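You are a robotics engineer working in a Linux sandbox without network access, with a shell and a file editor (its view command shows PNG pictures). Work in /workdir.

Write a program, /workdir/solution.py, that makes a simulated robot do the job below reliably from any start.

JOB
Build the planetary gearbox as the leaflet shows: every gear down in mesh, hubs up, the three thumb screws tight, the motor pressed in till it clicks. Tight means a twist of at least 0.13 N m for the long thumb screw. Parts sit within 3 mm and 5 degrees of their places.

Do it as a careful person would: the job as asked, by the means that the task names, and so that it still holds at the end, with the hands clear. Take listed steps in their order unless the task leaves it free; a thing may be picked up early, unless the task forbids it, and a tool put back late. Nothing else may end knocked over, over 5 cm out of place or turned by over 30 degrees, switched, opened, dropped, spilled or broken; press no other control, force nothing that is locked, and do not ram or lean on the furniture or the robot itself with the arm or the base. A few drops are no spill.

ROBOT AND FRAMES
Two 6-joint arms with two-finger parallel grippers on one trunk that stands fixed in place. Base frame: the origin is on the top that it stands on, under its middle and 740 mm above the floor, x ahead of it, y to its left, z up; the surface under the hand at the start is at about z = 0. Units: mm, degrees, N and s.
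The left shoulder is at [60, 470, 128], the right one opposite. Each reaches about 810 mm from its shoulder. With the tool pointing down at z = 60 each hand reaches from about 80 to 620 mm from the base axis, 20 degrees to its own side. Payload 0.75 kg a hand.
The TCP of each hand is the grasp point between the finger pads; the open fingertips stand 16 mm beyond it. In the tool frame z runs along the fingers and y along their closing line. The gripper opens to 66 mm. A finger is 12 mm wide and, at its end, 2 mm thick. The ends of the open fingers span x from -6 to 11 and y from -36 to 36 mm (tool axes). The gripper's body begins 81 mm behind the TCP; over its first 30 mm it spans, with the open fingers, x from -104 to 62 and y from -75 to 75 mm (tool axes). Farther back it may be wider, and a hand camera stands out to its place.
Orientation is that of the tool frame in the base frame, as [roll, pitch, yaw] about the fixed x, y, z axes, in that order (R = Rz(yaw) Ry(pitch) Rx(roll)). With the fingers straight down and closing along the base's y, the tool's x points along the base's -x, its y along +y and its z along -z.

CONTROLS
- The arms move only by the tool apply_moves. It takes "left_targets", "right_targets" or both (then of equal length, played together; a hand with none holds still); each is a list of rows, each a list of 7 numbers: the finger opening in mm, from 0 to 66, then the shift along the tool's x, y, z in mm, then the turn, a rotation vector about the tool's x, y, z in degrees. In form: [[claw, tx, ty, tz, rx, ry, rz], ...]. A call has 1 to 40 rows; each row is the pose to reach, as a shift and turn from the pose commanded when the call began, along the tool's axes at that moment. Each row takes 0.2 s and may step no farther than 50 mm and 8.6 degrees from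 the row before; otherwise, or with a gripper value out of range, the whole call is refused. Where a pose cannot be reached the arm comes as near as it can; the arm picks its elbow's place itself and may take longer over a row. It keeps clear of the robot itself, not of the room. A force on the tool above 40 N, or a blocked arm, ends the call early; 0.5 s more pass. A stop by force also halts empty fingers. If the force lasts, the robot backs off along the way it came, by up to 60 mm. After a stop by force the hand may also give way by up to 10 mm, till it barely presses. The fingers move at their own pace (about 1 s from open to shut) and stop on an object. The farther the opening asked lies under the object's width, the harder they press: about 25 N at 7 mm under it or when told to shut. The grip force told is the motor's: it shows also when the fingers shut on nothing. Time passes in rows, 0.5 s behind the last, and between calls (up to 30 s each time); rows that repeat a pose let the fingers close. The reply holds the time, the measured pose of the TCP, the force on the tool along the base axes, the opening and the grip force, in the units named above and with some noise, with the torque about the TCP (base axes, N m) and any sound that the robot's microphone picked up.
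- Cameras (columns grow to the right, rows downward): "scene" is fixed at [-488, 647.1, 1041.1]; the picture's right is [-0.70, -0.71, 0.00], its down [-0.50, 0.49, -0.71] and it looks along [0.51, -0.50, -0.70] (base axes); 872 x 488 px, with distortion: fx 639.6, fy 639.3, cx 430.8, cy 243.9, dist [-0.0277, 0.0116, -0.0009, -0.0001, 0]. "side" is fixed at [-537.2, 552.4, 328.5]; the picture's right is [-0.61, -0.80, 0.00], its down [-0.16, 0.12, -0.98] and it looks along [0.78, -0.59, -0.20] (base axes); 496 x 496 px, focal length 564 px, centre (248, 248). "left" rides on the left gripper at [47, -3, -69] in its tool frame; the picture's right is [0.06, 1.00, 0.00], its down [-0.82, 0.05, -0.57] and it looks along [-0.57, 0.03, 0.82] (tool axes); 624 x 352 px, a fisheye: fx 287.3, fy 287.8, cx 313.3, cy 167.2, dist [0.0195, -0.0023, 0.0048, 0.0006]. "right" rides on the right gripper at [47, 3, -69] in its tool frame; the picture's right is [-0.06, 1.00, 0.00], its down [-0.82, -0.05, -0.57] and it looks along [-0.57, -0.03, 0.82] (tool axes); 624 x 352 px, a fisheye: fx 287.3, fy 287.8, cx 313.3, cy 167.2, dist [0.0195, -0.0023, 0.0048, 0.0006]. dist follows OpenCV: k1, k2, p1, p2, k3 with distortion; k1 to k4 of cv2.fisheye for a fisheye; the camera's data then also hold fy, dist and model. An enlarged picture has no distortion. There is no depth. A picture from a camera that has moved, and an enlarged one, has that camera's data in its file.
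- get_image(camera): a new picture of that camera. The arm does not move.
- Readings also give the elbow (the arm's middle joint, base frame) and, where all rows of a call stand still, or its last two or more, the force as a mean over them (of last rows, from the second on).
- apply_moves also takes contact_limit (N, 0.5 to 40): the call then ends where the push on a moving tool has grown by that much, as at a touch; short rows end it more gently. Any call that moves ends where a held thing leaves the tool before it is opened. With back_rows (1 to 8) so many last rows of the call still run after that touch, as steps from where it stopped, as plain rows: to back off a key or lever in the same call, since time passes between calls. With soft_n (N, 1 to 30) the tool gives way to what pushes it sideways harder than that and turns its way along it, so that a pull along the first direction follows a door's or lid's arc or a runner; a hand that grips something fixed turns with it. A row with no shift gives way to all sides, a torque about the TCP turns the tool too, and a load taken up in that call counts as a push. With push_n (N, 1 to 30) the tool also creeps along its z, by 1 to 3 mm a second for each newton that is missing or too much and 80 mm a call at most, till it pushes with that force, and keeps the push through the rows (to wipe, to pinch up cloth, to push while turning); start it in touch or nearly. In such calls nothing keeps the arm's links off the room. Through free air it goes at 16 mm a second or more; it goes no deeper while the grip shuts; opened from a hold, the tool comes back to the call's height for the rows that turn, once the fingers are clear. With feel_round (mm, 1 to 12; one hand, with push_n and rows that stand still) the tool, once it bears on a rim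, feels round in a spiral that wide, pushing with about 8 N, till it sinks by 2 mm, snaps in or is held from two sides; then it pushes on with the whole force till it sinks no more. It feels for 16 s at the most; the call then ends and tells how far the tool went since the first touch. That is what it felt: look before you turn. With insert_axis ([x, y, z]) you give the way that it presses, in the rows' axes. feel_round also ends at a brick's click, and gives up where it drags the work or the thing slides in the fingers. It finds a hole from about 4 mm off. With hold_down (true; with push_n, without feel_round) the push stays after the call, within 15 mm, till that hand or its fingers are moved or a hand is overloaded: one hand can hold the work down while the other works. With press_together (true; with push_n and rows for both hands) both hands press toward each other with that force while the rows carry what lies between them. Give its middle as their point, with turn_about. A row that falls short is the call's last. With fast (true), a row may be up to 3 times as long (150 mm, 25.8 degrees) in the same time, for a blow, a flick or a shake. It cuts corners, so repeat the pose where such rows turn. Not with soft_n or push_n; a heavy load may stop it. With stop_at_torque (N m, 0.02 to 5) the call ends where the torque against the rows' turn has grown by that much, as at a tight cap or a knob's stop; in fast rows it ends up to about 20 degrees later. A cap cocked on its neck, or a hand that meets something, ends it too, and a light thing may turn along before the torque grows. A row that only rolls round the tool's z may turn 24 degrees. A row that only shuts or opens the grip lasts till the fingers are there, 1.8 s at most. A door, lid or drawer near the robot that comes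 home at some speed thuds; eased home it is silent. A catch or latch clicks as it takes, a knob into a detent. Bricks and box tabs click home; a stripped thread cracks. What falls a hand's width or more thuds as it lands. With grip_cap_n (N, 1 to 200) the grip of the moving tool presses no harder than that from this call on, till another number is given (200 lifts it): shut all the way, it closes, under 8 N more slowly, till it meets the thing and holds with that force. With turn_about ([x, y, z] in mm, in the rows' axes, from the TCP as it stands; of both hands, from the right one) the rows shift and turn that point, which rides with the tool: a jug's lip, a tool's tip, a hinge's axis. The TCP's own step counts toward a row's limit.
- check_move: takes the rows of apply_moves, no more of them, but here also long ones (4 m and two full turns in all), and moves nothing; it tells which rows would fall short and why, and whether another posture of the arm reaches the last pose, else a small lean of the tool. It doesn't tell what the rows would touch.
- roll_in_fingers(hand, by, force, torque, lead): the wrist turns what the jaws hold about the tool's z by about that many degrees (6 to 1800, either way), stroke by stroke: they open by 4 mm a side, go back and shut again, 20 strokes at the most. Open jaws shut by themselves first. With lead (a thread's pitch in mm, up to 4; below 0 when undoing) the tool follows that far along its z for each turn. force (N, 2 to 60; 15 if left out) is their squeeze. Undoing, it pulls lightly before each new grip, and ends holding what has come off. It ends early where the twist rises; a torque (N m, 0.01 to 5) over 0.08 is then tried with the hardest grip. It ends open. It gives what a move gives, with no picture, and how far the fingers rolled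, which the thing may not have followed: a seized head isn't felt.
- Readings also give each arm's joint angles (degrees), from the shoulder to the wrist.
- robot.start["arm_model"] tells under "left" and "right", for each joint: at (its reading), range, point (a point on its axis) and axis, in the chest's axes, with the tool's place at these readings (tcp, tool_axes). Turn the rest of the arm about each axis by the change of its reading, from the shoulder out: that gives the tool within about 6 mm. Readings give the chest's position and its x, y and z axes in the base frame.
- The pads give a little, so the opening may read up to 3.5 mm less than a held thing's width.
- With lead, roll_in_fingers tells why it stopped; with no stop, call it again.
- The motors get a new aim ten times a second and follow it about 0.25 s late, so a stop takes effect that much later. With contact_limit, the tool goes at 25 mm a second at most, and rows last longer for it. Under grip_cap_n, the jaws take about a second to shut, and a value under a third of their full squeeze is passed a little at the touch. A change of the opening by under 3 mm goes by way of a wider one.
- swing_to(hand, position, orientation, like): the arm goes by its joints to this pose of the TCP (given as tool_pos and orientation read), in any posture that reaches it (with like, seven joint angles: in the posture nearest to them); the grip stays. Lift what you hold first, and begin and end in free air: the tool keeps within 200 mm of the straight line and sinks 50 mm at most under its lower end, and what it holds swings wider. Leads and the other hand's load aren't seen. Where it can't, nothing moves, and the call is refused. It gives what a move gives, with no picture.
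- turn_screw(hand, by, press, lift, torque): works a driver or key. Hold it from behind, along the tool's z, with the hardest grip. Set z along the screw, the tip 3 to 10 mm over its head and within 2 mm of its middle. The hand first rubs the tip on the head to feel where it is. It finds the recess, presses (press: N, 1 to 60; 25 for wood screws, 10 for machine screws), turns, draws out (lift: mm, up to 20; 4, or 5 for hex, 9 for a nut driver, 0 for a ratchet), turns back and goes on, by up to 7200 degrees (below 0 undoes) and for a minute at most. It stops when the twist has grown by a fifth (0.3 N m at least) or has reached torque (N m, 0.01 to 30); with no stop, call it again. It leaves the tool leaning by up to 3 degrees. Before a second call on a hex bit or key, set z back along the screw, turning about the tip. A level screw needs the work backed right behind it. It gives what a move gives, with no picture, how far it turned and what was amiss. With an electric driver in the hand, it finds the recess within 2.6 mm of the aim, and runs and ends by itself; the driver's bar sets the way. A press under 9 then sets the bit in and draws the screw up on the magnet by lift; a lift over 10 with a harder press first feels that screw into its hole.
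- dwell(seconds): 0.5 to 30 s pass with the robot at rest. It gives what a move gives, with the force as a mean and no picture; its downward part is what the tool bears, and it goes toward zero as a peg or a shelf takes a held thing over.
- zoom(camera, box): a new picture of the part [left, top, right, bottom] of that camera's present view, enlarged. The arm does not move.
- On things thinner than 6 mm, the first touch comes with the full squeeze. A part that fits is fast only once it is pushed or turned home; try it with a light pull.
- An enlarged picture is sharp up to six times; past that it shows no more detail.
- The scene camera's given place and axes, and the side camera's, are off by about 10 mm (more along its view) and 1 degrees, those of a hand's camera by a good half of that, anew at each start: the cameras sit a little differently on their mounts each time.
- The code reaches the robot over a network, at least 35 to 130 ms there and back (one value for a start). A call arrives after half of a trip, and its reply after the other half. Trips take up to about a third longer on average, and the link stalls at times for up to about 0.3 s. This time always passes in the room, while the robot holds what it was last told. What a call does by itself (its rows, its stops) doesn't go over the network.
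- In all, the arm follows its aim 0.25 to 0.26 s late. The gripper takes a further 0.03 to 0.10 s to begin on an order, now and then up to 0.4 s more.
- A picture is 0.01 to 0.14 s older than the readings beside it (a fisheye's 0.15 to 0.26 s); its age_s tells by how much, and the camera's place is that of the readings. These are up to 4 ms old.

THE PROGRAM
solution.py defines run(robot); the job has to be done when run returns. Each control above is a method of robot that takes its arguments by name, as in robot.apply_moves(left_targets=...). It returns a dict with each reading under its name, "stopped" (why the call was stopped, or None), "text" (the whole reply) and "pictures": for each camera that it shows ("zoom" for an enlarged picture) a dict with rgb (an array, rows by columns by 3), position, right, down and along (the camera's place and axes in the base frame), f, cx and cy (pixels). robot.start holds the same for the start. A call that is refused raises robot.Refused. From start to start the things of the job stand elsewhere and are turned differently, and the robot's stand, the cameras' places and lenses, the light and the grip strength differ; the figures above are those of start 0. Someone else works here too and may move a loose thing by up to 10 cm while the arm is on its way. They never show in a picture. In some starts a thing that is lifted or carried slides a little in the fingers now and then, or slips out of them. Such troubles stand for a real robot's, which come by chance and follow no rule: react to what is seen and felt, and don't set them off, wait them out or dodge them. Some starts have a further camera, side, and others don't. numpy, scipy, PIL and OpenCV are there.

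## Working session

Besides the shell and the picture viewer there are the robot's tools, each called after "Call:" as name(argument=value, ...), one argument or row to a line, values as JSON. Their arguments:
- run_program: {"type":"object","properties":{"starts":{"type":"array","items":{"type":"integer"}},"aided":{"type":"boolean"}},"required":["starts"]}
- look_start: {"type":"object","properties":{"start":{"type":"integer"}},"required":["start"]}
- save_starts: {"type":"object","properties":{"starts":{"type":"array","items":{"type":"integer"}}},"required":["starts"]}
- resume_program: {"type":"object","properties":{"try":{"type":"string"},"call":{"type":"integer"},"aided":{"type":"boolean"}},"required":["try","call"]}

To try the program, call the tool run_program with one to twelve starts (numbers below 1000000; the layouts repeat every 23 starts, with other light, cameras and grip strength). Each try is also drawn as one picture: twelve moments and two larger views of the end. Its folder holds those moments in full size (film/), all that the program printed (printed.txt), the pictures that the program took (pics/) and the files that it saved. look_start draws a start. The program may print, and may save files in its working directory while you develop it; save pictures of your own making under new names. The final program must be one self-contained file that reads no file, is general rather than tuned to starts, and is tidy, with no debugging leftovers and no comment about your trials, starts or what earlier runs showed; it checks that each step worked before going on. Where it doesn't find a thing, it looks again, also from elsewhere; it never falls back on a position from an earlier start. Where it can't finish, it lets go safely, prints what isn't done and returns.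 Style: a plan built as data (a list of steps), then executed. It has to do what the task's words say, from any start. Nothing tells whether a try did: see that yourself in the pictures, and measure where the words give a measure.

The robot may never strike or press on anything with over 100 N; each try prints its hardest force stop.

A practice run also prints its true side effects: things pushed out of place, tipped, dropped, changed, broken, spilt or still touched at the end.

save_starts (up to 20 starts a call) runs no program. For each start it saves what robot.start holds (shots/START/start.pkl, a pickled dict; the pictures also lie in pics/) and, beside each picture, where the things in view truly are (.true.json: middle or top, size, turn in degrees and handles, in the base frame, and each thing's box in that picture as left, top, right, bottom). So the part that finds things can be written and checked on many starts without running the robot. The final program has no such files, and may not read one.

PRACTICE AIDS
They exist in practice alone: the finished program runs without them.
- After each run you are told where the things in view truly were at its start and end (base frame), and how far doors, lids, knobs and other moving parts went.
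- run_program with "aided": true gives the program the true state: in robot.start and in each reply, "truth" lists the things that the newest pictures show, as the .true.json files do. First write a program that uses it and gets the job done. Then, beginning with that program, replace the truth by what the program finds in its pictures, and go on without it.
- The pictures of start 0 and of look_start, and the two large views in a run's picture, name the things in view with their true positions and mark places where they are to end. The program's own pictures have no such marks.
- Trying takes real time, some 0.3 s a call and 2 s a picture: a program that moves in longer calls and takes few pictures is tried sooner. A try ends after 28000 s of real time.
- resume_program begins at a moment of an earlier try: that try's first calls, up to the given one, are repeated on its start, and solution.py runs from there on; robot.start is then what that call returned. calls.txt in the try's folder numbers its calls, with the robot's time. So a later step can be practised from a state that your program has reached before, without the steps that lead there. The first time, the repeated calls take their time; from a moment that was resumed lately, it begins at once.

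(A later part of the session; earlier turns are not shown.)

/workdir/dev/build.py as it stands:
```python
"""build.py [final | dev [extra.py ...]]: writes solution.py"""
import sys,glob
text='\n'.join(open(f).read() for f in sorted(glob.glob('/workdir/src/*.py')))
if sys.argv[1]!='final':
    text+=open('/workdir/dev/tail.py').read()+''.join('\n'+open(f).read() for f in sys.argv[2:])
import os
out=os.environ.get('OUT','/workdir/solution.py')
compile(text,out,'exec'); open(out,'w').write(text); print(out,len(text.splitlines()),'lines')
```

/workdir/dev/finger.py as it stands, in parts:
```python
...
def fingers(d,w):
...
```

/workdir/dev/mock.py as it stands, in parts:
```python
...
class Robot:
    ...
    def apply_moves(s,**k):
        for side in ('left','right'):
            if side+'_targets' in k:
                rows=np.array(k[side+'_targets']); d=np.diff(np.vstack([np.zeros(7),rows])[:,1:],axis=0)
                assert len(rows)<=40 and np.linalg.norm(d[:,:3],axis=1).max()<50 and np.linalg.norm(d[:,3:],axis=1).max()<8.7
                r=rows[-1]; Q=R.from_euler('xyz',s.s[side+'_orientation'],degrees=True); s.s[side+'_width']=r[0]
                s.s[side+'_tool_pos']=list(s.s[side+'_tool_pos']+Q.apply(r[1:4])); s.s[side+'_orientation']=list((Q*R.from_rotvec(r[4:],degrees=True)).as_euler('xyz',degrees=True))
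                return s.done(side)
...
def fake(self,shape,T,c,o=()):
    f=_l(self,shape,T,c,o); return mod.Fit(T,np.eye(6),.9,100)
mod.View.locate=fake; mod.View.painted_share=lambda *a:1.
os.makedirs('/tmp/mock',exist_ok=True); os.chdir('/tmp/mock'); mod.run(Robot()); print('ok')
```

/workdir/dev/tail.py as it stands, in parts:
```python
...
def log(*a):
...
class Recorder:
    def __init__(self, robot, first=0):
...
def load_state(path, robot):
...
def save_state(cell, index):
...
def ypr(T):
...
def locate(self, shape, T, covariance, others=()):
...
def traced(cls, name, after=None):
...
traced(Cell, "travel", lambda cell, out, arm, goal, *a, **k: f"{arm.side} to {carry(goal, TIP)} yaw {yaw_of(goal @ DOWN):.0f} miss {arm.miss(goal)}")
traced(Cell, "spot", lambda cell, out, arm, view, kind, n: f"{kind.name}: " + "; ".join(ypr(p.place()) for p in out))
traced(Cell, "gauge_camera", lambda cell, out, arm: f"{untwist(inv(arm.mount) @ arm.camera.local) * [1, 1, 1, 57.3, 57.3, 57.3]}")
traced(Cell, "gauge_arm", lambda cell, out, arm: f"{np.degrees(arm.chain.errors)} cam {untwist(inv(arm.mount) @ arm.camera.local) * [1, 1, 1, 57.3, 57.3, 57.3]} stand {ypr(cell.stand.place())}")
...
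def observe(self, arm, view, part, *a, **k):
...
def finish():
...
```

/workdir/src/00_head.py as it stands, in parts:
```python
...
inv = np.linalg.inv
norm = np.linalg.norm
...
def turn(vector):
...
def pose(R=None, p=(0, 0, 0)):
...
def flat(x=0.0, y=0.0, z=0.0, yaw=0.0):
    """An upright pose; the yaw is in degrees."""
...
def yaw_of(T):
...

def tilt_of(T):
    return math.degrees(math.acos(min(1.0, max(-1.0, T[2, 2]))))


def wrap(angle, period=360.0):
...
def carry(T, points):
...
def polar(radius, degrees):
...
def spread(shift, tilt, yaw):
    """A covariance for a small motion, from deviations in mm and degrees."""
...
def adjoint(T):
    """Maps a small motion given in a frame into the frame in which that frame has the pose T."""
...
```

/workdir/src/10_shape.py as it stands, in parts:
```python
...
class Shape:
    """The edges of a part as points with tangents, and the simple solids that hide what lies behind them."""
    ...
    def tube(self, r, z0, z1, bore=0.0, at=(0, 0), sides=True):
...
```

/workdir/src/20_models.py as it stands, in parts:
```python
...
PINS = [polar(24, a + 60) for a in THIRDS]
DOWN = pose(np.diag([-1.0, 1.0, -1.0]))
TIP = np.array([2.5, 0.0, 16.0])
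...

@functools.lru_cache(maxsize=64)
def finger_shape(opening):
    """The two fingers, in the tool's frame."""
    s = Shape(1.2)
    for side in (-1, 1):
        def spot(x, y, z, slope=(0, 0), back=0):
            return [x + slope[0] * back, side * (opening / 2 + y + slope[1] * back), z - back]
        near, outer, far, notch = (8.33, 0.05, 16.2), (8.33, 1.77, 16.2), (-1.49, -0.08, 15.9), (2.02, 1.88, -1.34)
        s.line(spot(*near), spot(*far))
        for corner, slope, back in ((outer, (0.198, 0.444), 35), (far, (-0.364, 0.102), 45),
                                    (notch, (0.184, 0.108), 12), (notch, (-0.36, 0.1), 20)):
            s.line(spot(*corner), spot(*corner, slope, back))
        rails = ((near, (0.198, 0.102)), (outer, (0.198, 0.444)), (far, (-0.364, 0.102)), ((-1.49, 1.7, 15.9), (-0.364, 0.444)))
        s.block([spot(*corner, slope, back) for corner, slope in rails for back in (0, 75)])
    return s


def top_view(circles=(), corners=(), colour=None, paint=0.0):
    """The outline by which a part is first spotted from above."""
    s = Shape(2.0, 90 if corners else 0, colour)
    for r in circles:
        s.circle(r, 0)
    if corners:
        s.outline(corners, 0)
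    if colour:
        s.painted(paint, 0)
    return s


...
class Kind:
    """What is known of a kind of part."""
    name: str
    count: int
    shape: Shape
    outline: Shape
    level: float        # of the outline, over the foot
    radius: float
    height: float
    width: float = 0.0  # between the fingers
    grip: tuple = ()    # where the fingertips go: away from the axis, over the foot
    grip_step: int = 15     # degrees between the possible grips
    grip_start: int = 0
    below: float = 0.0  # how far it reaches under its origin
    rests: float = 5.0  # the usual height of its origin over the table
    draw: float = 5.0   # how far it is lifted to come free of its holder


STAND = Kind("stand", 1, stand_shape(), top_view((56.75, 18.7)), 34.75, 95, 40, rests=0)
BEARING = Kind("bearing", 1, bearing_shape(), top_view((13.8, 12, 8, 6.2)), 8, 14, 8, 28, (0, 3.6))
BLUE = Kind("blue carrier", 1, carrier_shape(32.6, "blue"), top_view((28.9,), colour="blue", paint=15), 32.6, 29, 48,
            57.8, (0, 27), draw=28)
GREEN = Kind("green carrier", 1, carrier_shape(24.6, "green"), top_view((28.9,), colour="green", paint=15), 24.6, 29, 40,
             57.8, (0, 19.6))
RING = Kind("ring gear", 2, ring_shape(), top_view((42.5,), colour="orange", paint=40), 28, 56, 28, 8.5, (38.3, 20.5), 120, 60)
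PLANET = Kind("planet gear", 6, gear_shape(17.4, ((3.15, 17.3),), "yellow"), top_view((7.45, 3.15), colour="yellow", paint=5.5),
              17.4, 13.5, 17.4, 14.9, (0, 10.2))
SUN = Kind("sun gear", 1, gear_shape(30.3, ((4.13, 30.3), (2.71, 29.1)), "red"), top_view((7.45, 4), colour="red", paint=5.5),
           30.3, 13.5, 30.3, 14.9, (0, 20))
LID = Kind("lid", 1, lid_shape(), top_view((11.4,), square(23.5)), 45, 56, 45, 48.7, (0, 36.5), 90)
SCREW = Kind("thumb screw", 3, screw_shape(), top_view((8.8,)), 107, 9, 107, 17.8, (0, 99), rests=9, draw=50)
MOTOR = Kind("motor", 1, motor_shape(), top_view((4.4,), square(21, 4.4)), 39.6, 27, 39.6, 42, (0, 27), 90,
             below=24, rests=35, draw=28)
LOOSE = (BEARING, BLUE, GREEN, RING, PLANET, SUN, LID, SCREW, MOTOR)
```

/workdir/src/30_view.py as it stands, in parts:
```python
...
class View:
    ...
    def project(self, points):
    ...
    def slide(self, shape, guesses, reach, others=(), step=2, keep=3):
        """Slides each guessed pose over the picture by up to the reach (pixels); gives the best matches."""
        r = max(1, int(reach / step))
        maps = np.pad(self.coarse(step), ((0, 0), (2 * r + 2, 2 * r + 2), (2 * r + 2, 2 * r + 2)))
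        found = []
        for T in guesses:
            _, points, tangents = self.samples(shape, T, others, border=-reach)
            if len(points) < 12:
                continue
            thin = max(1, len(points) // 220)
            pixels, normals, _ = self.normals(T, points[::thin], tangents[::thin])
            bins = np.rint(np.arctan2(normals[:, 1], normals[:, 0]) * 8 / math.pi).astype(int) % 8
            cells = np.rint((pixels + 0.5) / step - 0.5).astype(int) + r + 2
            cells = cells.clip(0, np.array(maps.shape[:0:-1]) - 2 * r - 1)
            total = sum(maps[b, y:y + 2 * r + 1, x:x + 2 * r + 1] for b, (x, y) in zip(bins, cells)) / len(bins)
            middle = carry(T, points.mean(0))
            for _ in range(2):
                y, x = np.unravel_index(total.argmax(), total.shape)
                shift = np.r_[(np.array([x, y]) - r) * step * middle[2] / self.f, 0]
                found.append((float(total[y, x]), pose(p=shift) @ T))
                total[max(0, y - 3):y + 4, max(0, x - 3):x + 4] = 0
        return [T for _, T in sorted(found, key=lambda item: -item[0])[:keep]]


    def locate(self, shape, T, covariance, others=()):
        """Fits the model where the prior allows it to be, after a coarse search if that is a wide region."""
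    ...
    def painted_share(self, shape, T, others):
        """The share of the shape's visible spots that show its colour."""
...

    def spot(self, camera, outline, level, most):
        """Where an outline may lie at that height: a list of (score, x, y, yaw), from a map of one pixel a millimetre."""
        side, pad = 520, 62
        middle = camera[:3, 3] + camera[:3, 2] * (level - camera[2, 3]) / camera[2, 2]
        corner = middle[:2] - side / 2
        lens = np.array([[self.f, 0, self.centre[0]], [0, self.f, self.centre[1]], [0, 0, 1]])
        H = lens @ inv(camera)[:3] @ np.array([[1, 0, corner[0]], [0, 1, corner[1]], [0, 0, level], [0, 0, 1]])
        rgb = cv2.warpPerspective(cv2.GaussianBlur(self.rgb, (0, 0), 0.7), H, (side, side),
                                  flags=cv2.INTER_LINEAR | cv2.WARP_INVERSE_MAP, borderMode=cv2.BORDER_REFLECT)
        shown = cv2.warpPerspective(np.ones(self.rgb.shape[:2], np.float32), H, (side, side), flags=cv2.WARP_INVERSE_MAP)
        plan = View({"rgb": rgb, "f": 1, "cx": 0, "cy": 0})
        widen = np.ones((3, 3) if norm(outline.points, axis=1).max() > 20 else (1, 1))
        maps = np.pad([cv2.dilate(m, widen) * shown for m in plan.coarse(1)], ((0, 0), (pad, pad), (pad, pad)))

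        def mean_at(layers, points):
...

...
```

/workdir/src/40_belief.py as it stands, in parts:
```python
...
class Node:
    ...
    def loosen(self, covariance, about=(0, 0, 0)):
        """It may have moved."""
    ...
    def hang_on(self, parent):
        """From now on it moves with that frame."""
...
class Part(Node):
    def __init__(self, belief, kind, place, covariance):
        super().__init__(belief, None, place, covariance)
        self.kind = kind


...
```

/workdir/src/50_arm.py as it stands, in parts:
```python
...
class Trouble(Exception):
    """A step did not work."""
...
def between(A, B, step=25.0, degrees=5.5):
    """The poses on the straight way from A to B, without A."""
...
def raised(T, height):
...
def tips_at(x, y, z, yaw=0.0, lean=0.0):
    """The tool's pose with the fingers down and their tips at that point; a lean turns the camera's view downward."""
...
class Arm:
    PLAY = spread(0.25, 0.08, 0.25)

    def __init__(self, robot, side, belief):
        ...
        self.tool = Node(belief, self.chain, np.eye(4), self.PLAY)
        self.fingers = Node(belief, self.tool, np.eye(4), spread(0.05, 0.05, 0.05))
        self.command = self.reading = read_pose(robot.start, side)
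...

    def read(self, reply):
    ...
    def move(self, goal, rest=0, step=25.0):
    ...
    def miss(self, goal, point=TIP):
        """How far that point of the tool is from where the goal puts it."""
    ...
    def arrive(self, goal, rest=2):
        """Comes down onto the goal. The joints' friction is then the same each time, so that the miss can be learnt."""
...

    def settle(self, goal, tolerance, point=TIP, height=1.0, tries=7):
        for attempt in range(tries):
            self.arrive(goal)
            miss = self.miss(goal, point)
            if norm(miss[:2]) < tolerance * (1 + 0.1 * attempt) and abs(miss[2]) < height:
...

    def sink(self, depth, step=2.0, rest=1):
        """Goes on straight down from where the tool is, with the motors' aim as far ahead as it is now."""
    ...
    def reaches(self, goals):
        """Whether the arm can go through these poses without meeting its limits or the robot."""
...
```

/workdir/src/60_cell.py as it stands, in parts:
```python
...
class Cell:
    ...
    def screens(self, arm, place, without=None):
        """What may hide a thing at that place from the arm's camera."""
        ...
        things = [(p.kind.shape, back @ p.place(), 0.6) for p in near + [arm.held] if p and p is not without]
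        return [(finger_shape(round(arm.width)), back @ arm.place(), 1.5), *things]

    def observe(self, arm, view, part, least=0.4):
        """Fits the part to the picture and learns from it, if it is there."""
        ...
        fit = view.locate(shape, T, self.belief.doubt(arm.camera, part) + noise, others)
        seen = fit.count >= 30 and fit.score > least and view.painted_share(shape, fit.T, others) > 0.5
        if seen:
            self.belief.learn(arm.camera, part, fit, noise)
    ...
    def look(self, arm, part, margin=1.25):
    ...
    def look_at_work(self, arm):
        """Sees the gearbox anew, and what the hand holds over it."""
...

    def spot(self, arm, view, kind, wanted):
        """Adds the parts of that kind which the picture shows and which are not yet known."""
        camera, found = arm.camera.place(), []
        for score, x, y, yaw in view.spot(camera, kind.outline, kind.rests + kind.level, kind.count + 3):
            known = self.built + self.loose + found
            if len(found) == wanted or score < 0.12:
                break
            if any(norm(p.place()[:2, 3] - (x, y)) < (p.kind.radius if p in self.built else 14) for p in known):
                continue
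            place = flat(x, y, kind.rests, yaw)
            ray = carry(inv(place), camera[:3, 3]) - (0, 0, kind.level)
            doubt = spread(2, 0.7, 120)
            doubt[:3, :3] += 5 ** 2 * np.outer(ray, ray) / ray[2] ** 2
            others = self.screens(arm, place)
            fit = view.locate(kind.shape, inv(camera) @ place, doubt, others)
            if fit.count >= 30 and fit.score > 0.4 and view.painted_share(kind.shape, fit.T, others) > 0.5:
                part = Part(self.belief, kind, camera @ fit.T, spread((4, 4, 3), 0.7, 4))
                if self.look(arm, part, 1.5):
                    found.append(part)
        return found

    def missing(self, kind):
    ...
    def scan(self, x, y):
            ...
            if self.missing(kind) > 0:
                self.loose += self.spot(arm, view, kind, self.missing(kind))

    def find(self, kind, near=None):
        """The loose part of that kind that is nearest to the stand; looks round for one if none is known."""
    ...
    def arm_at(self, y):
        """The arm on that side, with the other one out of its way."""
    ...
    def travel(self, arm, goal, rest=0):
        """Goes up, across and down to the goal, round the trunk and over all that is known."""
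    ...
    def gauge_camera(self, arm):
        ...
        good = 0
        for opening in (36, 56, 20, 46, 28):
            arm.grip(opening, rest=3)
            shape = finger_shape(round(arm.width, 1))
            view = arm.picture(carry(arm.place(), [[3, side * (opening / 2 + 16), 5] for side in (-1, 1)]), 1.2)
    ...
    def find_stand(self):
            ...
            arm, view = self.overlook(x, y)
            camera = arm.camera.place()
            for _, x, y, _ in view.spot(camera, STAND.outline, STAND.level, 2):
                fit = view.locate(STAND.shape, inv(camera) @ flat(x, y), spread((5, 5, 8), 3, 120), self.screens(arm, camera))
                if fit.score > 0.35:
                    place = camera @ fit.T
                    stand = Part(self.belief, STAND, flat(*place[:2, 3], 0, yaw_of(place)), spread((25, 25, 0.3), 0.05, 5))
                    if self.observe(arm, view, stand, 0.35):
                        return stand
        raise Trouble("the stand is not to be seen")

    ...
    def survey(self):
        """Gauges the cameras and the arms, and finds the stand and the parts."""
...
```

```bash
cd /workdir; python3 - <<'E'
def sub(p,*pairs):
    s=open(p).read()
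    for a,b in pairs:
        assert s.count(a)==1,(p,a,s.count(a)); s=s.replace(a,b)
    open(p,'w').write(s)
open('dev/sub.py','w').write('''def sub(p,*pairs):
    p='/workdir/'+p; s=open(p).read()
    for a,b in pairs:
        assert s.count(a)==1,(p,a,s.count(a)); s=s.replace(a,b)
    open(p,'w').write(s)
''')
sub('src/30_view.py',
('def spot(self, camera, outline, level, most):','def spot(self, camera, outline, level, most, taken=()):'),
('''"""Where an outline may lie at that height: a list of (score, x, y, yaw), from a map of one pixel a millimetre."""
''','''"""Where an outline may lie at that height, off the things (shape, pose) that are taken: a list of
        (score, x, y, yaw), from a map of one pixel a millimetre."""
        free = np.ones(self.rgb.shape[:2], np.float32)
        for shape, T in taken:
            corners = cv2.convexHull(self.project(carry(T, shape.points)).clip(-9999, 9999).astype(np.int32))
            cv2.fillConvexPoly(free, corners, 0)
            cv2.polylines(free, [corners], True, 0, 5)
'''),
('cv2.warpPerspective(np.ones(self.rgb.shape[:2], np.float32), H','cv2.warpPerspective(free, H'),
('[:keep]]\n\n\n','[:keep]]\n\n'))
sub('src/40_belief.py',
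('''    def __init__(self, belief, kind, place, covariance):
        super().__init__(belief, None, place, covariance)''','''    def __init__(self, belief, kind, parent, local, covariance):
        super().__init__(belief, parent, local, covariance)'''))
sub('src/50_arm.py',
('    PLAY = spread(0.25, 0.08, 0.25)','    WRIST = adjoint(pose(p=(0, 0, -200)))\n    PLAY = WRIST @ spread(0.25, 0.13, 0.25) @ WRIST.T'),
('np.eye(4), spread(0.05, 0.05, 0.05))','np.eye(4), spread(0.1, 0.1, 0.1))'))
sub('src/20_models.py',
('''    draw: float = 5.0   # how far it is lifted to come free of its holder
''','''    holder: tuple = ()  # the radius and the top of the tube that it stands in
'''),
('57.8, (0, 27), draw=28)','57.8, (0, 27), holder=(12, 26))'),
('rests=9, draw=50)','rests=9, holder=(7.5, 46))'),
('below=24, rests=35, draw=28)','below=24, rests=35, holder=(15, 0))'),
('rests: float = 5.0 ','rests: float = 8.0 '),
('LOOSE = (BEARING, BLUE, GREEN, RING, PLANET, SUN, LID, SCREW, MOTOR)','LOOSE = (BLUE, GREEN, RING, PLANET, SUN, LID, MOTOR, SCREW, BEARING)'),
('''def top_view(''','''@functools.lru_cache
def holder_shape(radius, top):
    s = Shape(1.0)
    s.tube(radius, top - 45, top)
    return s


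def top_view('''))
sub('src/60_cell.py',
('''        return [(finger_shape(round(arm.width)), back @ arm.place(), 1.5), *things]''',
'''        things += [(holder_shape(*p.kind.holder), back @ p.place(), 0.6) for p in near if p in self.loose and p.kind.holder]
        return [(finger_shape(round(arm.width)), back @ arm.place(), 1.5), *things]'''),
('part, least=0.4):','part):'),
('''        seen = fit.count >= 30 and fit.score > least and view.painted_share(shape, fit.T, others) > 0.5
''','''        seen = view.bears_out(shape, fit, others)
'''),
('''        camera, found = arm.camera.place(), []
        for score, x, y, yaw in view.spot(camera, kind.outline, kind.rests + kind.level, kind.count + 3):
            known = self.built + self.loose + found
            if len(found) == wanted or score < 0.12:
                break
            if any(norm(p.place()[:2, 3] - (x, y)) < (p.kind.radius if p in self.built else 14) for p in known):
                continue
            place = flat(x, y, kind.rests, yaw)
''','''        camera = arm.camera.place()
        taken = [(p.kind.shape, inv(camera) @ p.place()) for p in self.built + self.loose]
        for score, x, y, yaw in view.spot(camera, kind.outline, kind.rests + kind.level, self.missing(kind) + 2, taken):
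            if self.missing(kind) < 1 or score < (0.18 if kind.shape.colour else 0.3):
                break
            if any(norm(p.place()[:2, 3] - (x, y)) < 14 for p in self.loose):
                continue
            place = flat(x, y, kind.rests, yaw)
'''),
('def spot(self, arm, view, kind, wanted):','def spot(self, arm, view, kind):'),
('''            others = self.screens(arm, place)
            fit = view.locate(kind.shape, inv(camera) @ place, doubt, others)
            if fit.count >= 30 and fit.score > 0.4 and view.painted_share(kind.shape, fit.T, others) > 0.5:
                part = Part(self.belief, kind, camera @ fit.T, spread((4, 4, 3), 0.7, 4))
                if self.look(arm, part, 1.5):
                    found.append(part)
        return found
''','''            others = self.screens(arm, place) + [(holder_shape(*kind.holder), inv(camera) @ place, 2)] * bool(kind.holder) \\
                if kind.holder else self.screens(arm, place)
            fit = view.locate(kind.shape, inv(camera) @ place, doubt, others)
            if view.bears_out(kind.shape, fit, others, 0.27):
                self.loose.append(Part(self.belief, kind, arm.camera, fit.T, doubt * np.r_[np.ones(5), 0.002]))
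                self.loose[-1].hang_on(None)
                if not self.look(arm, self.loose[-1], 1.5):
                    self.loose.pop()
'''.replace(''' + [(holder_shape(*kind.holder), inv(camera) @ place, 2)] * bool(kind.holder) \\
                if kind.holder else self.screens(arm, place)''','''
            if kind.holder:
                others.append((holder_shape(*kind.holder), inv(camera) @ place, 2))''')),
('self.loose += self.spot(arm, view, kind, self.missing(kind))','self.spot(arm, view, kind)'),
('for opening in (36, 56, 20, 46, 28):','for opening in (46, 62, 30, 54, 38):'),
('finger_shape(round(arm.width, 1))','finger_shape(opening)'),
('''                if fit.score > 0.35:
                    place = camera @ fit.T
                    stand = Part(self.belief, STAND, flat(*place[:2, 3], 0, yaw_of(place)), spread((25, 25, 0.3), 0.05, 5))
                    if self.observe(arm, view, stand, 0.35):
                        return stand
''','''                if fit.score > 0.35:
                    place = camera @ fit.T
                    return Part(self.belief, STAND, None, flat(*place[:2, 3], 0, yaw_of(place)), spread((25, 25, 0.3), 0.05, 5))
'''))
sub('src/30_view.py',
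('''    def spot(''','''    def bears_out(self, shape, fit, others, least=0.32):
        return fit.count >= 30 and fit.score > least and self.painted_share(shape, fit.T, others) > 0.5

    def spot('''))
sub('dev/tail.py',
('''traced(Cell, "spot", lambda cell, out, arm, view, kind, n: f"{kind.name}: " + "; ".join(ypr(p.place()) for p in out))
''','''traced(Cell, "survey", lambda cell, out: "".join(f"\\n      {p.kind.name} {ypr(p.place())}" for p in cell.built + cell.loose))
'''))
E
cat > src/70_build.py <<'E'

# ---------------------------------------------------------------- picking up and putting in

@dataclass
class Seat:
    """Where a part belongs, in the frame of the part that it sits on."""
    kind: Kind
    on: Kind
    at: tuple
    entry: float        # how high over its seat the part first meets what guides it
    yaw: float = 0.0
    mesh: int = 0       # how far a gear must be turned for each degree that its carrier stands turned


class Builder(Cell):
    """Moves parts from the table into the gearbox."""

    def last(self, kind):
        return next(p for p in reversed(self.built) if p.kind is kind)

    def poses_in(self, seat):
        """The poses that the part may have in its seat, in the frame of the part under it."""
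        carrier = yaw_of(self.belief.between(self.stand, self.last(seat.on))[0])
        yaw = seat.yaw + wrap(seat.mesh * carrier, 30)
        return [flat(*seat.at, yaw + a) for a in np.arange(0, 359, seat.kind.shape.period or 15)]

    @staticmethod
    def grips(kind):
        """The tool's poses, in the part's frame, at which it can be held."""
        away, z = kind.grip
        angles = range(kind.grip_start, 360, kind.grip_step)
        if away:
            return [tips_at(*polar(away, a), z, a + side) for a in angles for side in (-90, 90)]
        return [tips_at(0, 0, z, a) for a in angles]

    @staticmethod
    def strain(arm, T):
        return wrap(yaw_of(T @ DOWN) + 10 * arm.sign) ** 2

    def choose_grip(self, arm, part, seat):
        """The grip, and the part's turn in its seat, with which the wrist has the least to do."""
        base, options = self.last(seat.on).place(), []
        for grip in self.grips(part.kind):
            put = min((base @ T @ grip for T in self.poses_in(seat)), key=lambda T: self.strain(arm, T))
            options.append((self.strain(arm, part.place() @ grip) + 2 * self.strain(arm, put), grip, put))
        for _, grip, put in sorted(options, key=lambda option: option[0])[:12]:
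            take = part.place() @ grip
            if arm.reaches([raised(take, 60), take]) and arm.reaches([raised(put, 60), put]):
                return grip
        raise Trouble(f"the {part.kind.name} is out of reach")

    def resight(self, arm, part):
        """Sees a loose part anew. One that is gone from its place is forgotten."""
        for doubt in (spread((1, 1, 0.3), 0.3, 1.5), spread((7, 7, 1), 0.5, 20)):
            part.loosen(doubt)
            if self.look(arm, part):
                return
        self.loose.remove(part)
        raise Trouble(f"the {part.kind.name} is no longer where it was")

    def inspect(self, arm):
        """Sees how the part sits in the fingers."""
        part = arm.held
        if arm.width > part.kind.width - 5:
            for doubt in (spread(0.3, 0.6, 0.5), spread(2.5, 5, 6)):
                part.loosen(doubt, about=inv(part.local)[:3] @ np.r_[TIP, 1])
                if self.look(arm, part, 1.1):
                    return
        raise Trouble(f"the {part.kind.name} is not in the fingers")

    def pick(self, part, seat):
        kind, arm = part.kind, self.arm_at(part.place()[1, 3])
        grip, over = self.choose_grip(arm, part, seat), kind.height - kind.grip[1]
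        arm.opening = min(66.0, kind.width + 14)
        self.travel(arm, raised(part.place() @ grip, over + 22), rest=4)
        self.resight(arm, part)
        arm.settle(raised(upright(part.place()) @ grip, over + 2), 1.0, rest=4)
        self.resight(arm, part)
        goal = upright(part.place()) @ grip
        arm.settle(goal, 0.8, height=0.7, tries=3)
        if norm(arm.miss(goal)) > 2.5:
            raise Trouble(f"the fingers did not get round the {kind.name}")
        arm.grip(kind.width - 9)
        self.loose.remove(part)
        if kind.holder:
            self.holders.append((carry(part.place(), (0, 0, kind.holder[1])), kind.holder[0]))
        arm.held = part
        part.hang_on(arm.tool)
        part.loosen(spread((0.7, 0.7, 0.3), 1, 2), about=inv(part.local)[:3] @ np.r_[TIP, 1])
        draw = kind.holder[1] + kind.below if kind.holder else 0
        arm.move(raised(arm.place(), draw + 12), rest=4, step=8)
        self.inspect(arm)
        return arm

    def goal_in(self, arm, seat):
        """The tool's pose at which the held part sits in its seat."""
        base = self.last(seat.on).place()
        return min((base @ T @ inv(arm.held.local) for T in self.poses_in(seat)),
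                   key=lambda T: self.strain(arm, T) + wrap(yaw_of(T @ DOWN) - yaw_of(arm.place() @ DOWN)) ** 2)

    def offset(self, part, seat):
        """How the part stands off its seat: the shift, the tilt and the turn."""
        T = self.belief.between(self.last(seat.on), part)[0]
        period = seat.kind.shape.period
        turned_by = wrap(yaw_of(T) - yaw_of(self.poses_in(seat)[0]), period) if period > 15 else 0.0
        return T[:3, 3] - seat.at, tilt_of(T), turned_by

    def insert(self, arm, seat):
        part = arm.held
        for attempt in range(4):
            self.travel(arm, raised(self.goal_in(arm, seat), seat.entry + 9), rest=4)
            self.inspect(arm)
            self.look_at_work(arm)
            arm.settle(raised(self.goal_in(arm, seat), seat.entry + 2.5), 0.4, part.local[:3, 3])
            arm.sink(self.offset(part, seat)[0][2] + 2.5, rest=4)
            self.inspect(arm)
            self.look_at_work(arm)
            if self.offset(part, seat)[0][2] < 1.5:
                return
        raise Trouble(f"the {seat.kind.name} does not go in")

    def release(self, arm, seat):
        part = arm.held
        part.hang_on(self.last(seat.on))
        arm.held = None
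        self.built.append(part)
        arm.grip(part.kind.width + 8)
        arm.move(raised(arm.place(), part.kind.height - part.kind.grip[1] + 14), rest=4, step=6)
        part.loosen(spread(0.7, 1, 1))
        self.look_at_work(arm)
        return part

    def fit_part(self, seat):
        arm = self.pick(self.find(seat.kind), seat)
        self.insert(arm, seat)
        part = self.release(arm, seat)
        if part.kind.radius < 20:
            self.look(arm, part)
        self.offset(part, seat)
E
cat > src/80_plan.py <<'E'

# ---------------------------------------------------------------- the plan

PLAN = [
    ("the bearing into the stand", Builder.fit_part, Seat(BEARING, STAND, (0, 0, 36.6), 3.5)),
    ("the blue carrier into the bearing", Builder.fit_part, Seat(BLUE, STAND, (0, 0, 18.4), 26.5, 60)),
    ("the lower ring gear onto the stand", Builder.fit_part, Seat(RING, STAND, (0, 0, 31.6), 3.2)),
    *[(f"planet gear {n} onto the blue carrier", Builder.fit_part, Seat(PLANET, BLUE, (*pin, 32.6), 15.4, 15, -3))
      for n, pin in enumerate(PINS, 1)],
    ("the green carrier between the planets", Builder.fit_part, Seat(GREEN, BLUE, (0, 0, 32.6), 8.8, 0, 3)),
    ("the upper ring gear onto the lower", Builder.fit_part, Seat(RING, STAND, (0, 0, 56.5), 3.2)),
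    *[(f"planet gear {n} onto the green carrier", Builder.fit_part, Seat(PLANET, GREEN, (*pin, 24.6), 15.4, 15, -3))
      for n, pin in enumerate(PINS, 4)],
    ("the sun gear between the planets", Builder.fit_part, Seat(SUN, GREEN, (0, 0, 24.6), 8.8, 0, 3)),
    ("the lid onto the ring gears", Builder.fit_part, Seat(LID, STAND, (0, 0, 81.4), 4)),
]
E
python3 - <<'E'
import sys; sys.path.insert(0,'/workdir/dev')
from sub import sub
sub('src/00_head.py',('def tilt_of(T):','def upright(T):\n    return flat(*T[:3, 3], yaw_of(T))\n\n\ndef tilt_of(T):'))
sub('src/50_arm.py',('height=1.0, tries=7):','height=1.0, tries=7, rest=2):'),('self.arrive(goal)\n','self.arrive(goal, rest)\n'))
E
cat >> dev/tail.py <<'E'

traced(Builder, "offset", lambda b, out, part, seat: f"{part.kind.name} {out[0]} tilt {out[1]:.1f} turn {out[2]:.1f}")
traced(Builder, "inspect", lambda b, out, arm: f"width {arm.width} tips in part {carry(inv(arm.held.local), TIP)} {ypr(DOWN @ arm.held.local)}")
traced(Builder, "resight", lambda b, out, arm, part: ypr(part.place()))
E
cat > dev/x_steps.py <<'E'
def run(robot):
    resume = globals().get("RESUME")
    robot = Recorder(robot, int(resume.split("_")[-1][:-4]) if resume else 0)
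    try:
        if resume:
            cell, first, _ = load_state(resume, robot)
        else:
            cell, first = Builder(robot), 0
            cell.survey()
        for index, (title, act, what) in list(enumerate(PLAN))[first:globals().get("LAST", 99)]:
            save_state(cell, index)
            log("=====", index, title)
            act(cell, what)
        save_state(cell, index + 1)
        print("all done")
    except Exception:
        log(traceback.format_exc()); print(locals().get("title"), traceback.format_exc()[-200:])
    finally:
        finish()
    print("cpu", round(time.process_time()))
E
python3 dev/build.py dev dev/x_steps.py && sed -i 's/f=_l(self,shape,T,c,o); return/return/' dev/mock.py && cat >> /tmp/patch.py <<'E'
E
sed -i "s/^mod.View.locate=fake;/mod.View.spot=lambda s,cam,o,l,m,t=():[(.9,cam[0,3]+20+25*i,cam[1,3]+l-40,0) for i in range(m)]\nmod.View.locate=fake;/" dev/mock.py; time python3 dev/mock.py; tail -30 /tmp/mock/log.txt | cut -c1-200
```

```text
/workdir/solution.py 1481 lines
the bearing into the stand all
    out = plain(self, *a, **k)
  File "/workdir/solution.py", line 1224, in inspect
    raise Trouble(f"the {part.kind.name} is not in the fingers")
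sol.Trouble: the bearing is not in the fingers

cpu 5
ok
[66 0s]   travel left to [203.19 123.12  38.  ] yaw -15 miss [-0.61 -1.57  1.98]
[67 0s]   resight [203.19 123.12   8.  ] yaw 0.0 tilt [ 0. -0.]
[68 0s]   arrive   miss [ 1.59 -0.78  1.97] turn [-0.44 -0.25  0.24] F [-0.5  0.5 -0.3]
[69 0s]   arrive   miss [-1.99 -0.96  0.2 ] turn [-0.09  0.1  -0.46] F [-0.5  0.5 -0.3]
[70 0s]   arrive   miss [1.95 0.79 0.02] turn [ 0.04 -0.11  0.44] F [-0.5  0.5 -0.3]
[71 0s]   arrive   miss [-1.96 -0.8   0.01] turn [-0.05  0.11 -0.44] F [-0.5  0.5 -0.3]
[72 0s]   arrive   miss [ 1.95  0.81 -0.  ] turn [ 0.05 -0.11  0.44] F [-0.5  0.5 -0.3]
[73 0s]   arrive   miss [-1.96 -0.8   0.  ] turn [-0.05  0.11 -0.44] F [-0.5  0.5 -0.3]
[74 0s]   arrive   miss [ 1.95  0.81 -0.  ] turn [ 0.05 -0.11  0.44] F [-0.5  0.5 -0.3]
[75 0s]   resight [203.19 123.12   8.  ] yaw 0.0 tilt [ 0. -0.]
[76 0s]   arrive   miss [-1.95 -0.8   0.  ] turn [-0.05  0.11 -0.44] F [-0.5  0.5 -0.3]
[77 0s]   arrive   miss [ 1.95  0.81 -0.  ] turn [ 0.05 -0.11  0.44] F [-0.5  0.5 -0.3]
[78 0s]   arrive   miss [-1.95 -0.8   0.  ] turn [-0.05  0.11 -0.44] F [-0.5  0.5 -0.3]
[79 0s]   grip (19,) width 19.0 force 0.0 tips [201.24 122.33  11.6 ] F [-0.5  0.5 -0.3]
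[80 0s]   TROUBLE in inspect : the bearing is not in the fingers
[80 0s] Traceback (most recent call last):
  File "/workdir/solution.py", line 1474, in run
    act(cell, what)
    ~~~^^^^^^^^^^^^
  File "/workdir/solution.py", line 1289, in fit_part
    arm = self.pick(self.find(seat.kind), seat)
  File "/workdir/solution.py", line 1247, in pick
    self.inspect(arm)
    ~~~~~~~~~~~~^^^^^
  File "/workdir/solution.py", line 1412, in call
    out = plain(self, *a, **k)
  File "/workdir/solution.py", line 1224, in inspect
    raise Trouble(f"the {part.kind.name} is not in the fingers")
sol.Trouble: the bearing is not in the fingers

real	0m3.884s
user	0m5.123s
sys	0m0.240s
```

```bash
cd /workdir; sed -i "s/s.s\[side+'_width'\]=r\[0\]/s.s[side+'_width']=min(66,r[0]+7)/" dev/mock.py; sed -i "s/^mod.View.locate=fake;/mod.Arm.lead=lambda s,q:s.bias\nmod.View.locate=fake;/" dev/mock.py;  time python3 dev/mock.py; tail -8 /tmp/mock/log.txt | cut -c1-200
```

```text
all done
cpu 19
ok
[323 0s]   inspect width 46.7 tips in part [ 0.  -0.  36.5] [ -2.5   0.  -52.5] yaw 0.0 tilt [ 0. -0.]
[325 0s]   arrive   miss [-0.  0.  0.] turn [ 0. -0. -0.] F [-0.5  0.5 -0.3]
[325 0s]   offset lid [-0.   0.   6.5] tilt 0.0 turn -0.0
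[326 0s]   sink 9.0 tips [157.4   31.99 115.4 ] F [-0.5  0.5 -0.3]
[327 0s]   inspect width 46.7 tips in part [ 0.  -0.  36.5] [ -2.5   0.  -52.5] yaw 0.0 tilt [ 0. -0.]
[328 0s]   offset lid [-0.   0.  -2.5] tilt 0.0 turn -0.0
[329 0s]   grip (56.7,) width 63.7 force 0.0 tips [157.4   31.99 115.4 ] F [-0.5  0.5 -0.3]
[331 0s]   offset lid [-0.   0.  -2.5] tilt 0.0 turn -0.0
real	0m14.890s
user	0m18.122s
sys	0m0.865s
```

Call:
run_program(
  starts=[0,1,7],
)

```text
start 0: the program ran to its end; ended at 185 s after 108 calls; force stops 0; side effects: gearbox base is still touched; gearbox bearing is still touched; picture: runs/012_start0/film.png
truly, at the start (base frame, mm): gearbox stand middle [195.0, -3.0, 20.0], turned -95.0 degrees; wide ball bearing middle [75.0, 140.0, 13.0], turned -90.0 degrees; blue planet carrier middle [95.0, 330.0, 33.0], turned -90.0 degrees; green planet carrier middle [95.0, 230.0, 29.0], turned -90.0 degrees; orange ring gear middle [230.0, 308.0, 23.0], turned -90.0 degrees; yellow planet gear middle [123.0, -144.0, 18.0], turned -94.0 degrees; yellow planet gear middle [119.0, -204.0, 18.0], turned -87.0 degrees; yellow planet gear middle [115.0, -264.0, 18.0], turned -80.0 degrees; orange ring gear middle [230.0, 172.0, 23.0], turned -90.0 degrees; yellow planet gear middle [63.0, -140.0, 18.0], turned -94.0 degrees; yellow planet gear middle [59.0, -200.0, 18.0], turned -87.0 degrees; yellow planet gear middle [55.0, -260.0, 18.0], turned -81.0 degrees; red sun gear middle [137.0, 140.0, 24.0], turned -90.0 degrees; grey gearbox lid middle [234.0, -188.0, 32.0], turned -94.0 degrees; long thumb screw middle [180.0, -363.0, 63.0], turned -94.0 degrees; long thumb screw middle [118.0, -359.0, 63.0], turned -94.0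 degrees
truly, at the end (base frame, mm): gearbox stand middle [195.0, -3.0, 20.0], turned -95.0 degrees; wide ball bearing middle [195.0, -4.0, 41.0], turned -81.0 degrees; blue planet carrier middle [95.0, 330.0, 33.0], turned -90.0 degrees; green planet carrier middle [95.0, 230.0, 29.0], turned -90.0 degrees; orange ring gear middle [230.0, 308.0, 23.0], turned -90.0 degrees; yellow planet gear middle [123.0, -144.0, 18.0], turned -94.0 degrees; yellow planet gear middle [119.0, -204.0, 18.0], turned -87.0 degrees; yellow planet gear middle [115.0, -264.0, 18.0], turned -80.0 degrees; orange ring gear middle [230.0, 172.0, 23.0], turned -90.0 degrees; yellow planet gear middle [63.0, -140.0, 18.0], turned -94.0 degrees; yellow planet gear middle [59.0, -200.0, 18.0], turned -87.0 degrees; yellow planet gear middle [55.0, -260.0, 18.0], turned -81.0 degrees; red sun gear middle [137.0, 140.0, 24.0], turned -90.0 degrees; grey gearbox lid middle [234.0, -188.0, 32.0], turned -94.0 degrees; long thumb screw middle [180.0, -363.0, 63.0], turned -94.0 degrees; long thumb screw middle [118.0, -359.0, 63.0], turned -94.0 degrees
the bearing into the stand   self.insert(arm, seat)
    ~~~~~~~~~~~^^^^^^^^^^^
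  File "solution.py", line 1275, in insert
    raise Trouble(f"the {seat.kind.name} does not go in")
<run_path>.Trouble: the bearing does not go in

cpu 30

start 1: the program ran to its end; ended at 706 s after 401 calls; force stops 0; side effects: none; picture: runs/012_start1/film.png
truly, at the start (base frame, mm): gearbox stand middle [164.0, 3.0, 20.0], turned -99.0 degrees; wide ball bearing middle [75.0, 140.0, 13.0], turned -90.0 degrees; blue planet carrier middle [95.0, 330.0, 33.0], turned -90.0 degrees; green planet carrier middle [95.0, 230.0, 29.0], turned -90.0 degrees; orange ring gear middle [230.0, 308.0, 23.0], turned -90.0 degrees; yellow planet gear middle [123.0, -132.0, 18.0], turned -90.0 degrees; yellow planet gear middle [123.0, -192.0, 18.0], turned -83.0 degrees; yellow planet gear middle [123.0, -252.0, 18.0], turned -76.0 degrees; orange ring gear middle [230.0, 172.0, 23.0], turned -90.0 degrees; yellow planet gear middle [63.0, -132.0, 18.0], turned -90.0 degrees; yellow planet gear middle [63.0, -192.0, 18.0], turned -83.0 degrees; yellow planet gear middle [63.0, -252.0, 18.0], turned -76.0 degrees; red sun gear middle [137.0, 140.0, 24.0], turned -90.0 degrees; grey gearbox lid middle [237.0, -168.0, 32.0], turned -90.0 degrees; long thumb screw middle [195.0, -348.0, 63.0], turned -90.0 degrees; long thumb screw middle [133.0, -348.0, 63.0], turned -90.0 degrees
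truly, at the end (base frame, mm): gearbox stand middle [164.0, 3.0, 20.0], turned -99.0 degrees; wide ball bearing middle [164.0, 3.0, 40.0], turned -84.0 degrees; blue planet carrier middle [164.0, 3.0, 42.0], turned -44.0 degrees; green planet carrier middle [164.0, 3.0, 71.0], turned -57.0 degrees; orange ring gear middle [170.0, 3.0, 70.0], turned -99.0 degrees; yellow planet gear middle [157.0, 26.0, 59.0], turned -89.0 degrees; yellow planet gear middle [187.0, -2.0, 59.0], turned -90.0 degrees; yellow planet gear middle [144.0, -10.0, 84.0], turned -63.0 degrees; orange ring gear middle [170.0, 2.0, 45.0], turned -99.0 degrees; yellow planet gear middle [148.0, -14.0, 59.0], turned -91.0 degrees; yellow planet gear middle [163.0, 27.0, 84.0], turned -91.0 degrees; yellow planet gear middle [185.0, -8.0, 84.0], turned -62.0 degrees; red sun gear middle [164.0, 3.0, 91.0], turned -83.0 degrees; grey gearbox lid middle [173.0, 2.0, 104.0], turned -99.0 degrees; long thumb screw middle [195.0, -348.0, 63.0], turned -90.0 degrees; long thumb screw middle [133.0, -348.0, 63.0], turned -90.0 degrees
all done
cpu 68

start 7: the program ran to its end; ended at 251 s after 147 calls; force stops 0; side effects: gearbox planet is still touched; picture: runs/012_start7/film.png
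truly, at the start (base frame, mm): gearbox stand middle [133.0, -7.0, 20.0], turned -88.0 degrees; wide ball bearing middle [25.0, 140.0, 13.0], turned -90.0 degrees; blue planet carrier middle [45.0, 330.0, 33.0], turned -90.0 degrees; green planet carrier middle [45.0, 230.0, 29.0], turned -90.0 degrees; orange ring gear middle [180.0, 308.0, 23.0], turned -90.0 degrees; yellow planet gear middle [75.0, -129.0, 18.0], turned -91.0 degrees; yellow planet gear middle [74.0, -189.0, 18.0], turned -84.0 degrees; yellow planet gear middle [73.0, -249.0, 18.0], turned -77.0 degrees; orange ring gear middle [180.0, 172.0, 23.0], turned -90.0 degrees; yellow planet gear middle [15.0, -127.0, 18.0], turned -91.0 degrees; yellow planet gear middle [14.0, -187.0, 18.0], turned -84.0 degrees; yellow planet gear middle [13.0, -247.0, 18.0], turned -77.0 degrees; red sun gear middle [87.0, 140.0, 24.0], turned -90.0 degrees; grey gearbox lid middle [188.0, -167.0, 32.0], turned -91.0 degrees; long thumb screw middle [142.0, -346.0, 63.0], turned -91.0 degrees; long thumb screw middle [80.0, -345.0, 63.0], turned -91.0 degrees
truly, at the end (base frame, mm): gearbox stand middle [133.0, -7.0, 20.0], turned -88.0 degrees; wide ball bearing middle [133.0, -8.0, 40.0], turned -87.0 degrees; blue planet carrier middle [133.0, -8.0, 42.0], turned -30.0 degrees; green planet carrier middle [45.0, 231.0, 29.0], turned -90.0 degrees; orange ring gear middle [180.0, 308.0, 23.0], turned -90.0 degrees; yellow planet gear middle [75.0, -129.0, 18.0], turned -91.0 degrees; yellow planet gear middle [121.0, 12.0, 83.0], turned -88.0 degrees; yellow planet gear middle [73.0, -249.0, 18.0], turned -77.0 degrees; orange ring gear middle [140.0, -7.0, 45.0], turned -88.0 degrees; yellow planet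 gear middle [15.0, -127.0, 18.0], turned -91.0 degrees; yellow planet gear middle [14.0, -187.0, 18.0], turned -84.0 degrees; yellow planet gear middle [13.0, -247.0, 18.0], turned -77.0 degrees; red sun gear middle [87.0, 141.0, 24.0], turned -90.0 degrees; grey gearbox lid middle [188.0, -167.0, 32.0], turned -91.0 degrees; long thumb screw middle [142.0, -346.0, 63.0], turned -91.0 degrees; long thumb screw middle [80.0, -345.0, 63.0], turned -91.0 degrees
planet gear 1 onto the blue carrier l
    out = plain(self, *a, **k)
  File "solution.py", line 1224, in inspect
    raise Trouble(f"the {part.kind.name} is not in the fingers")
<run_path>.Trouble: the planet gear is not in the fingers

cpu 39
```

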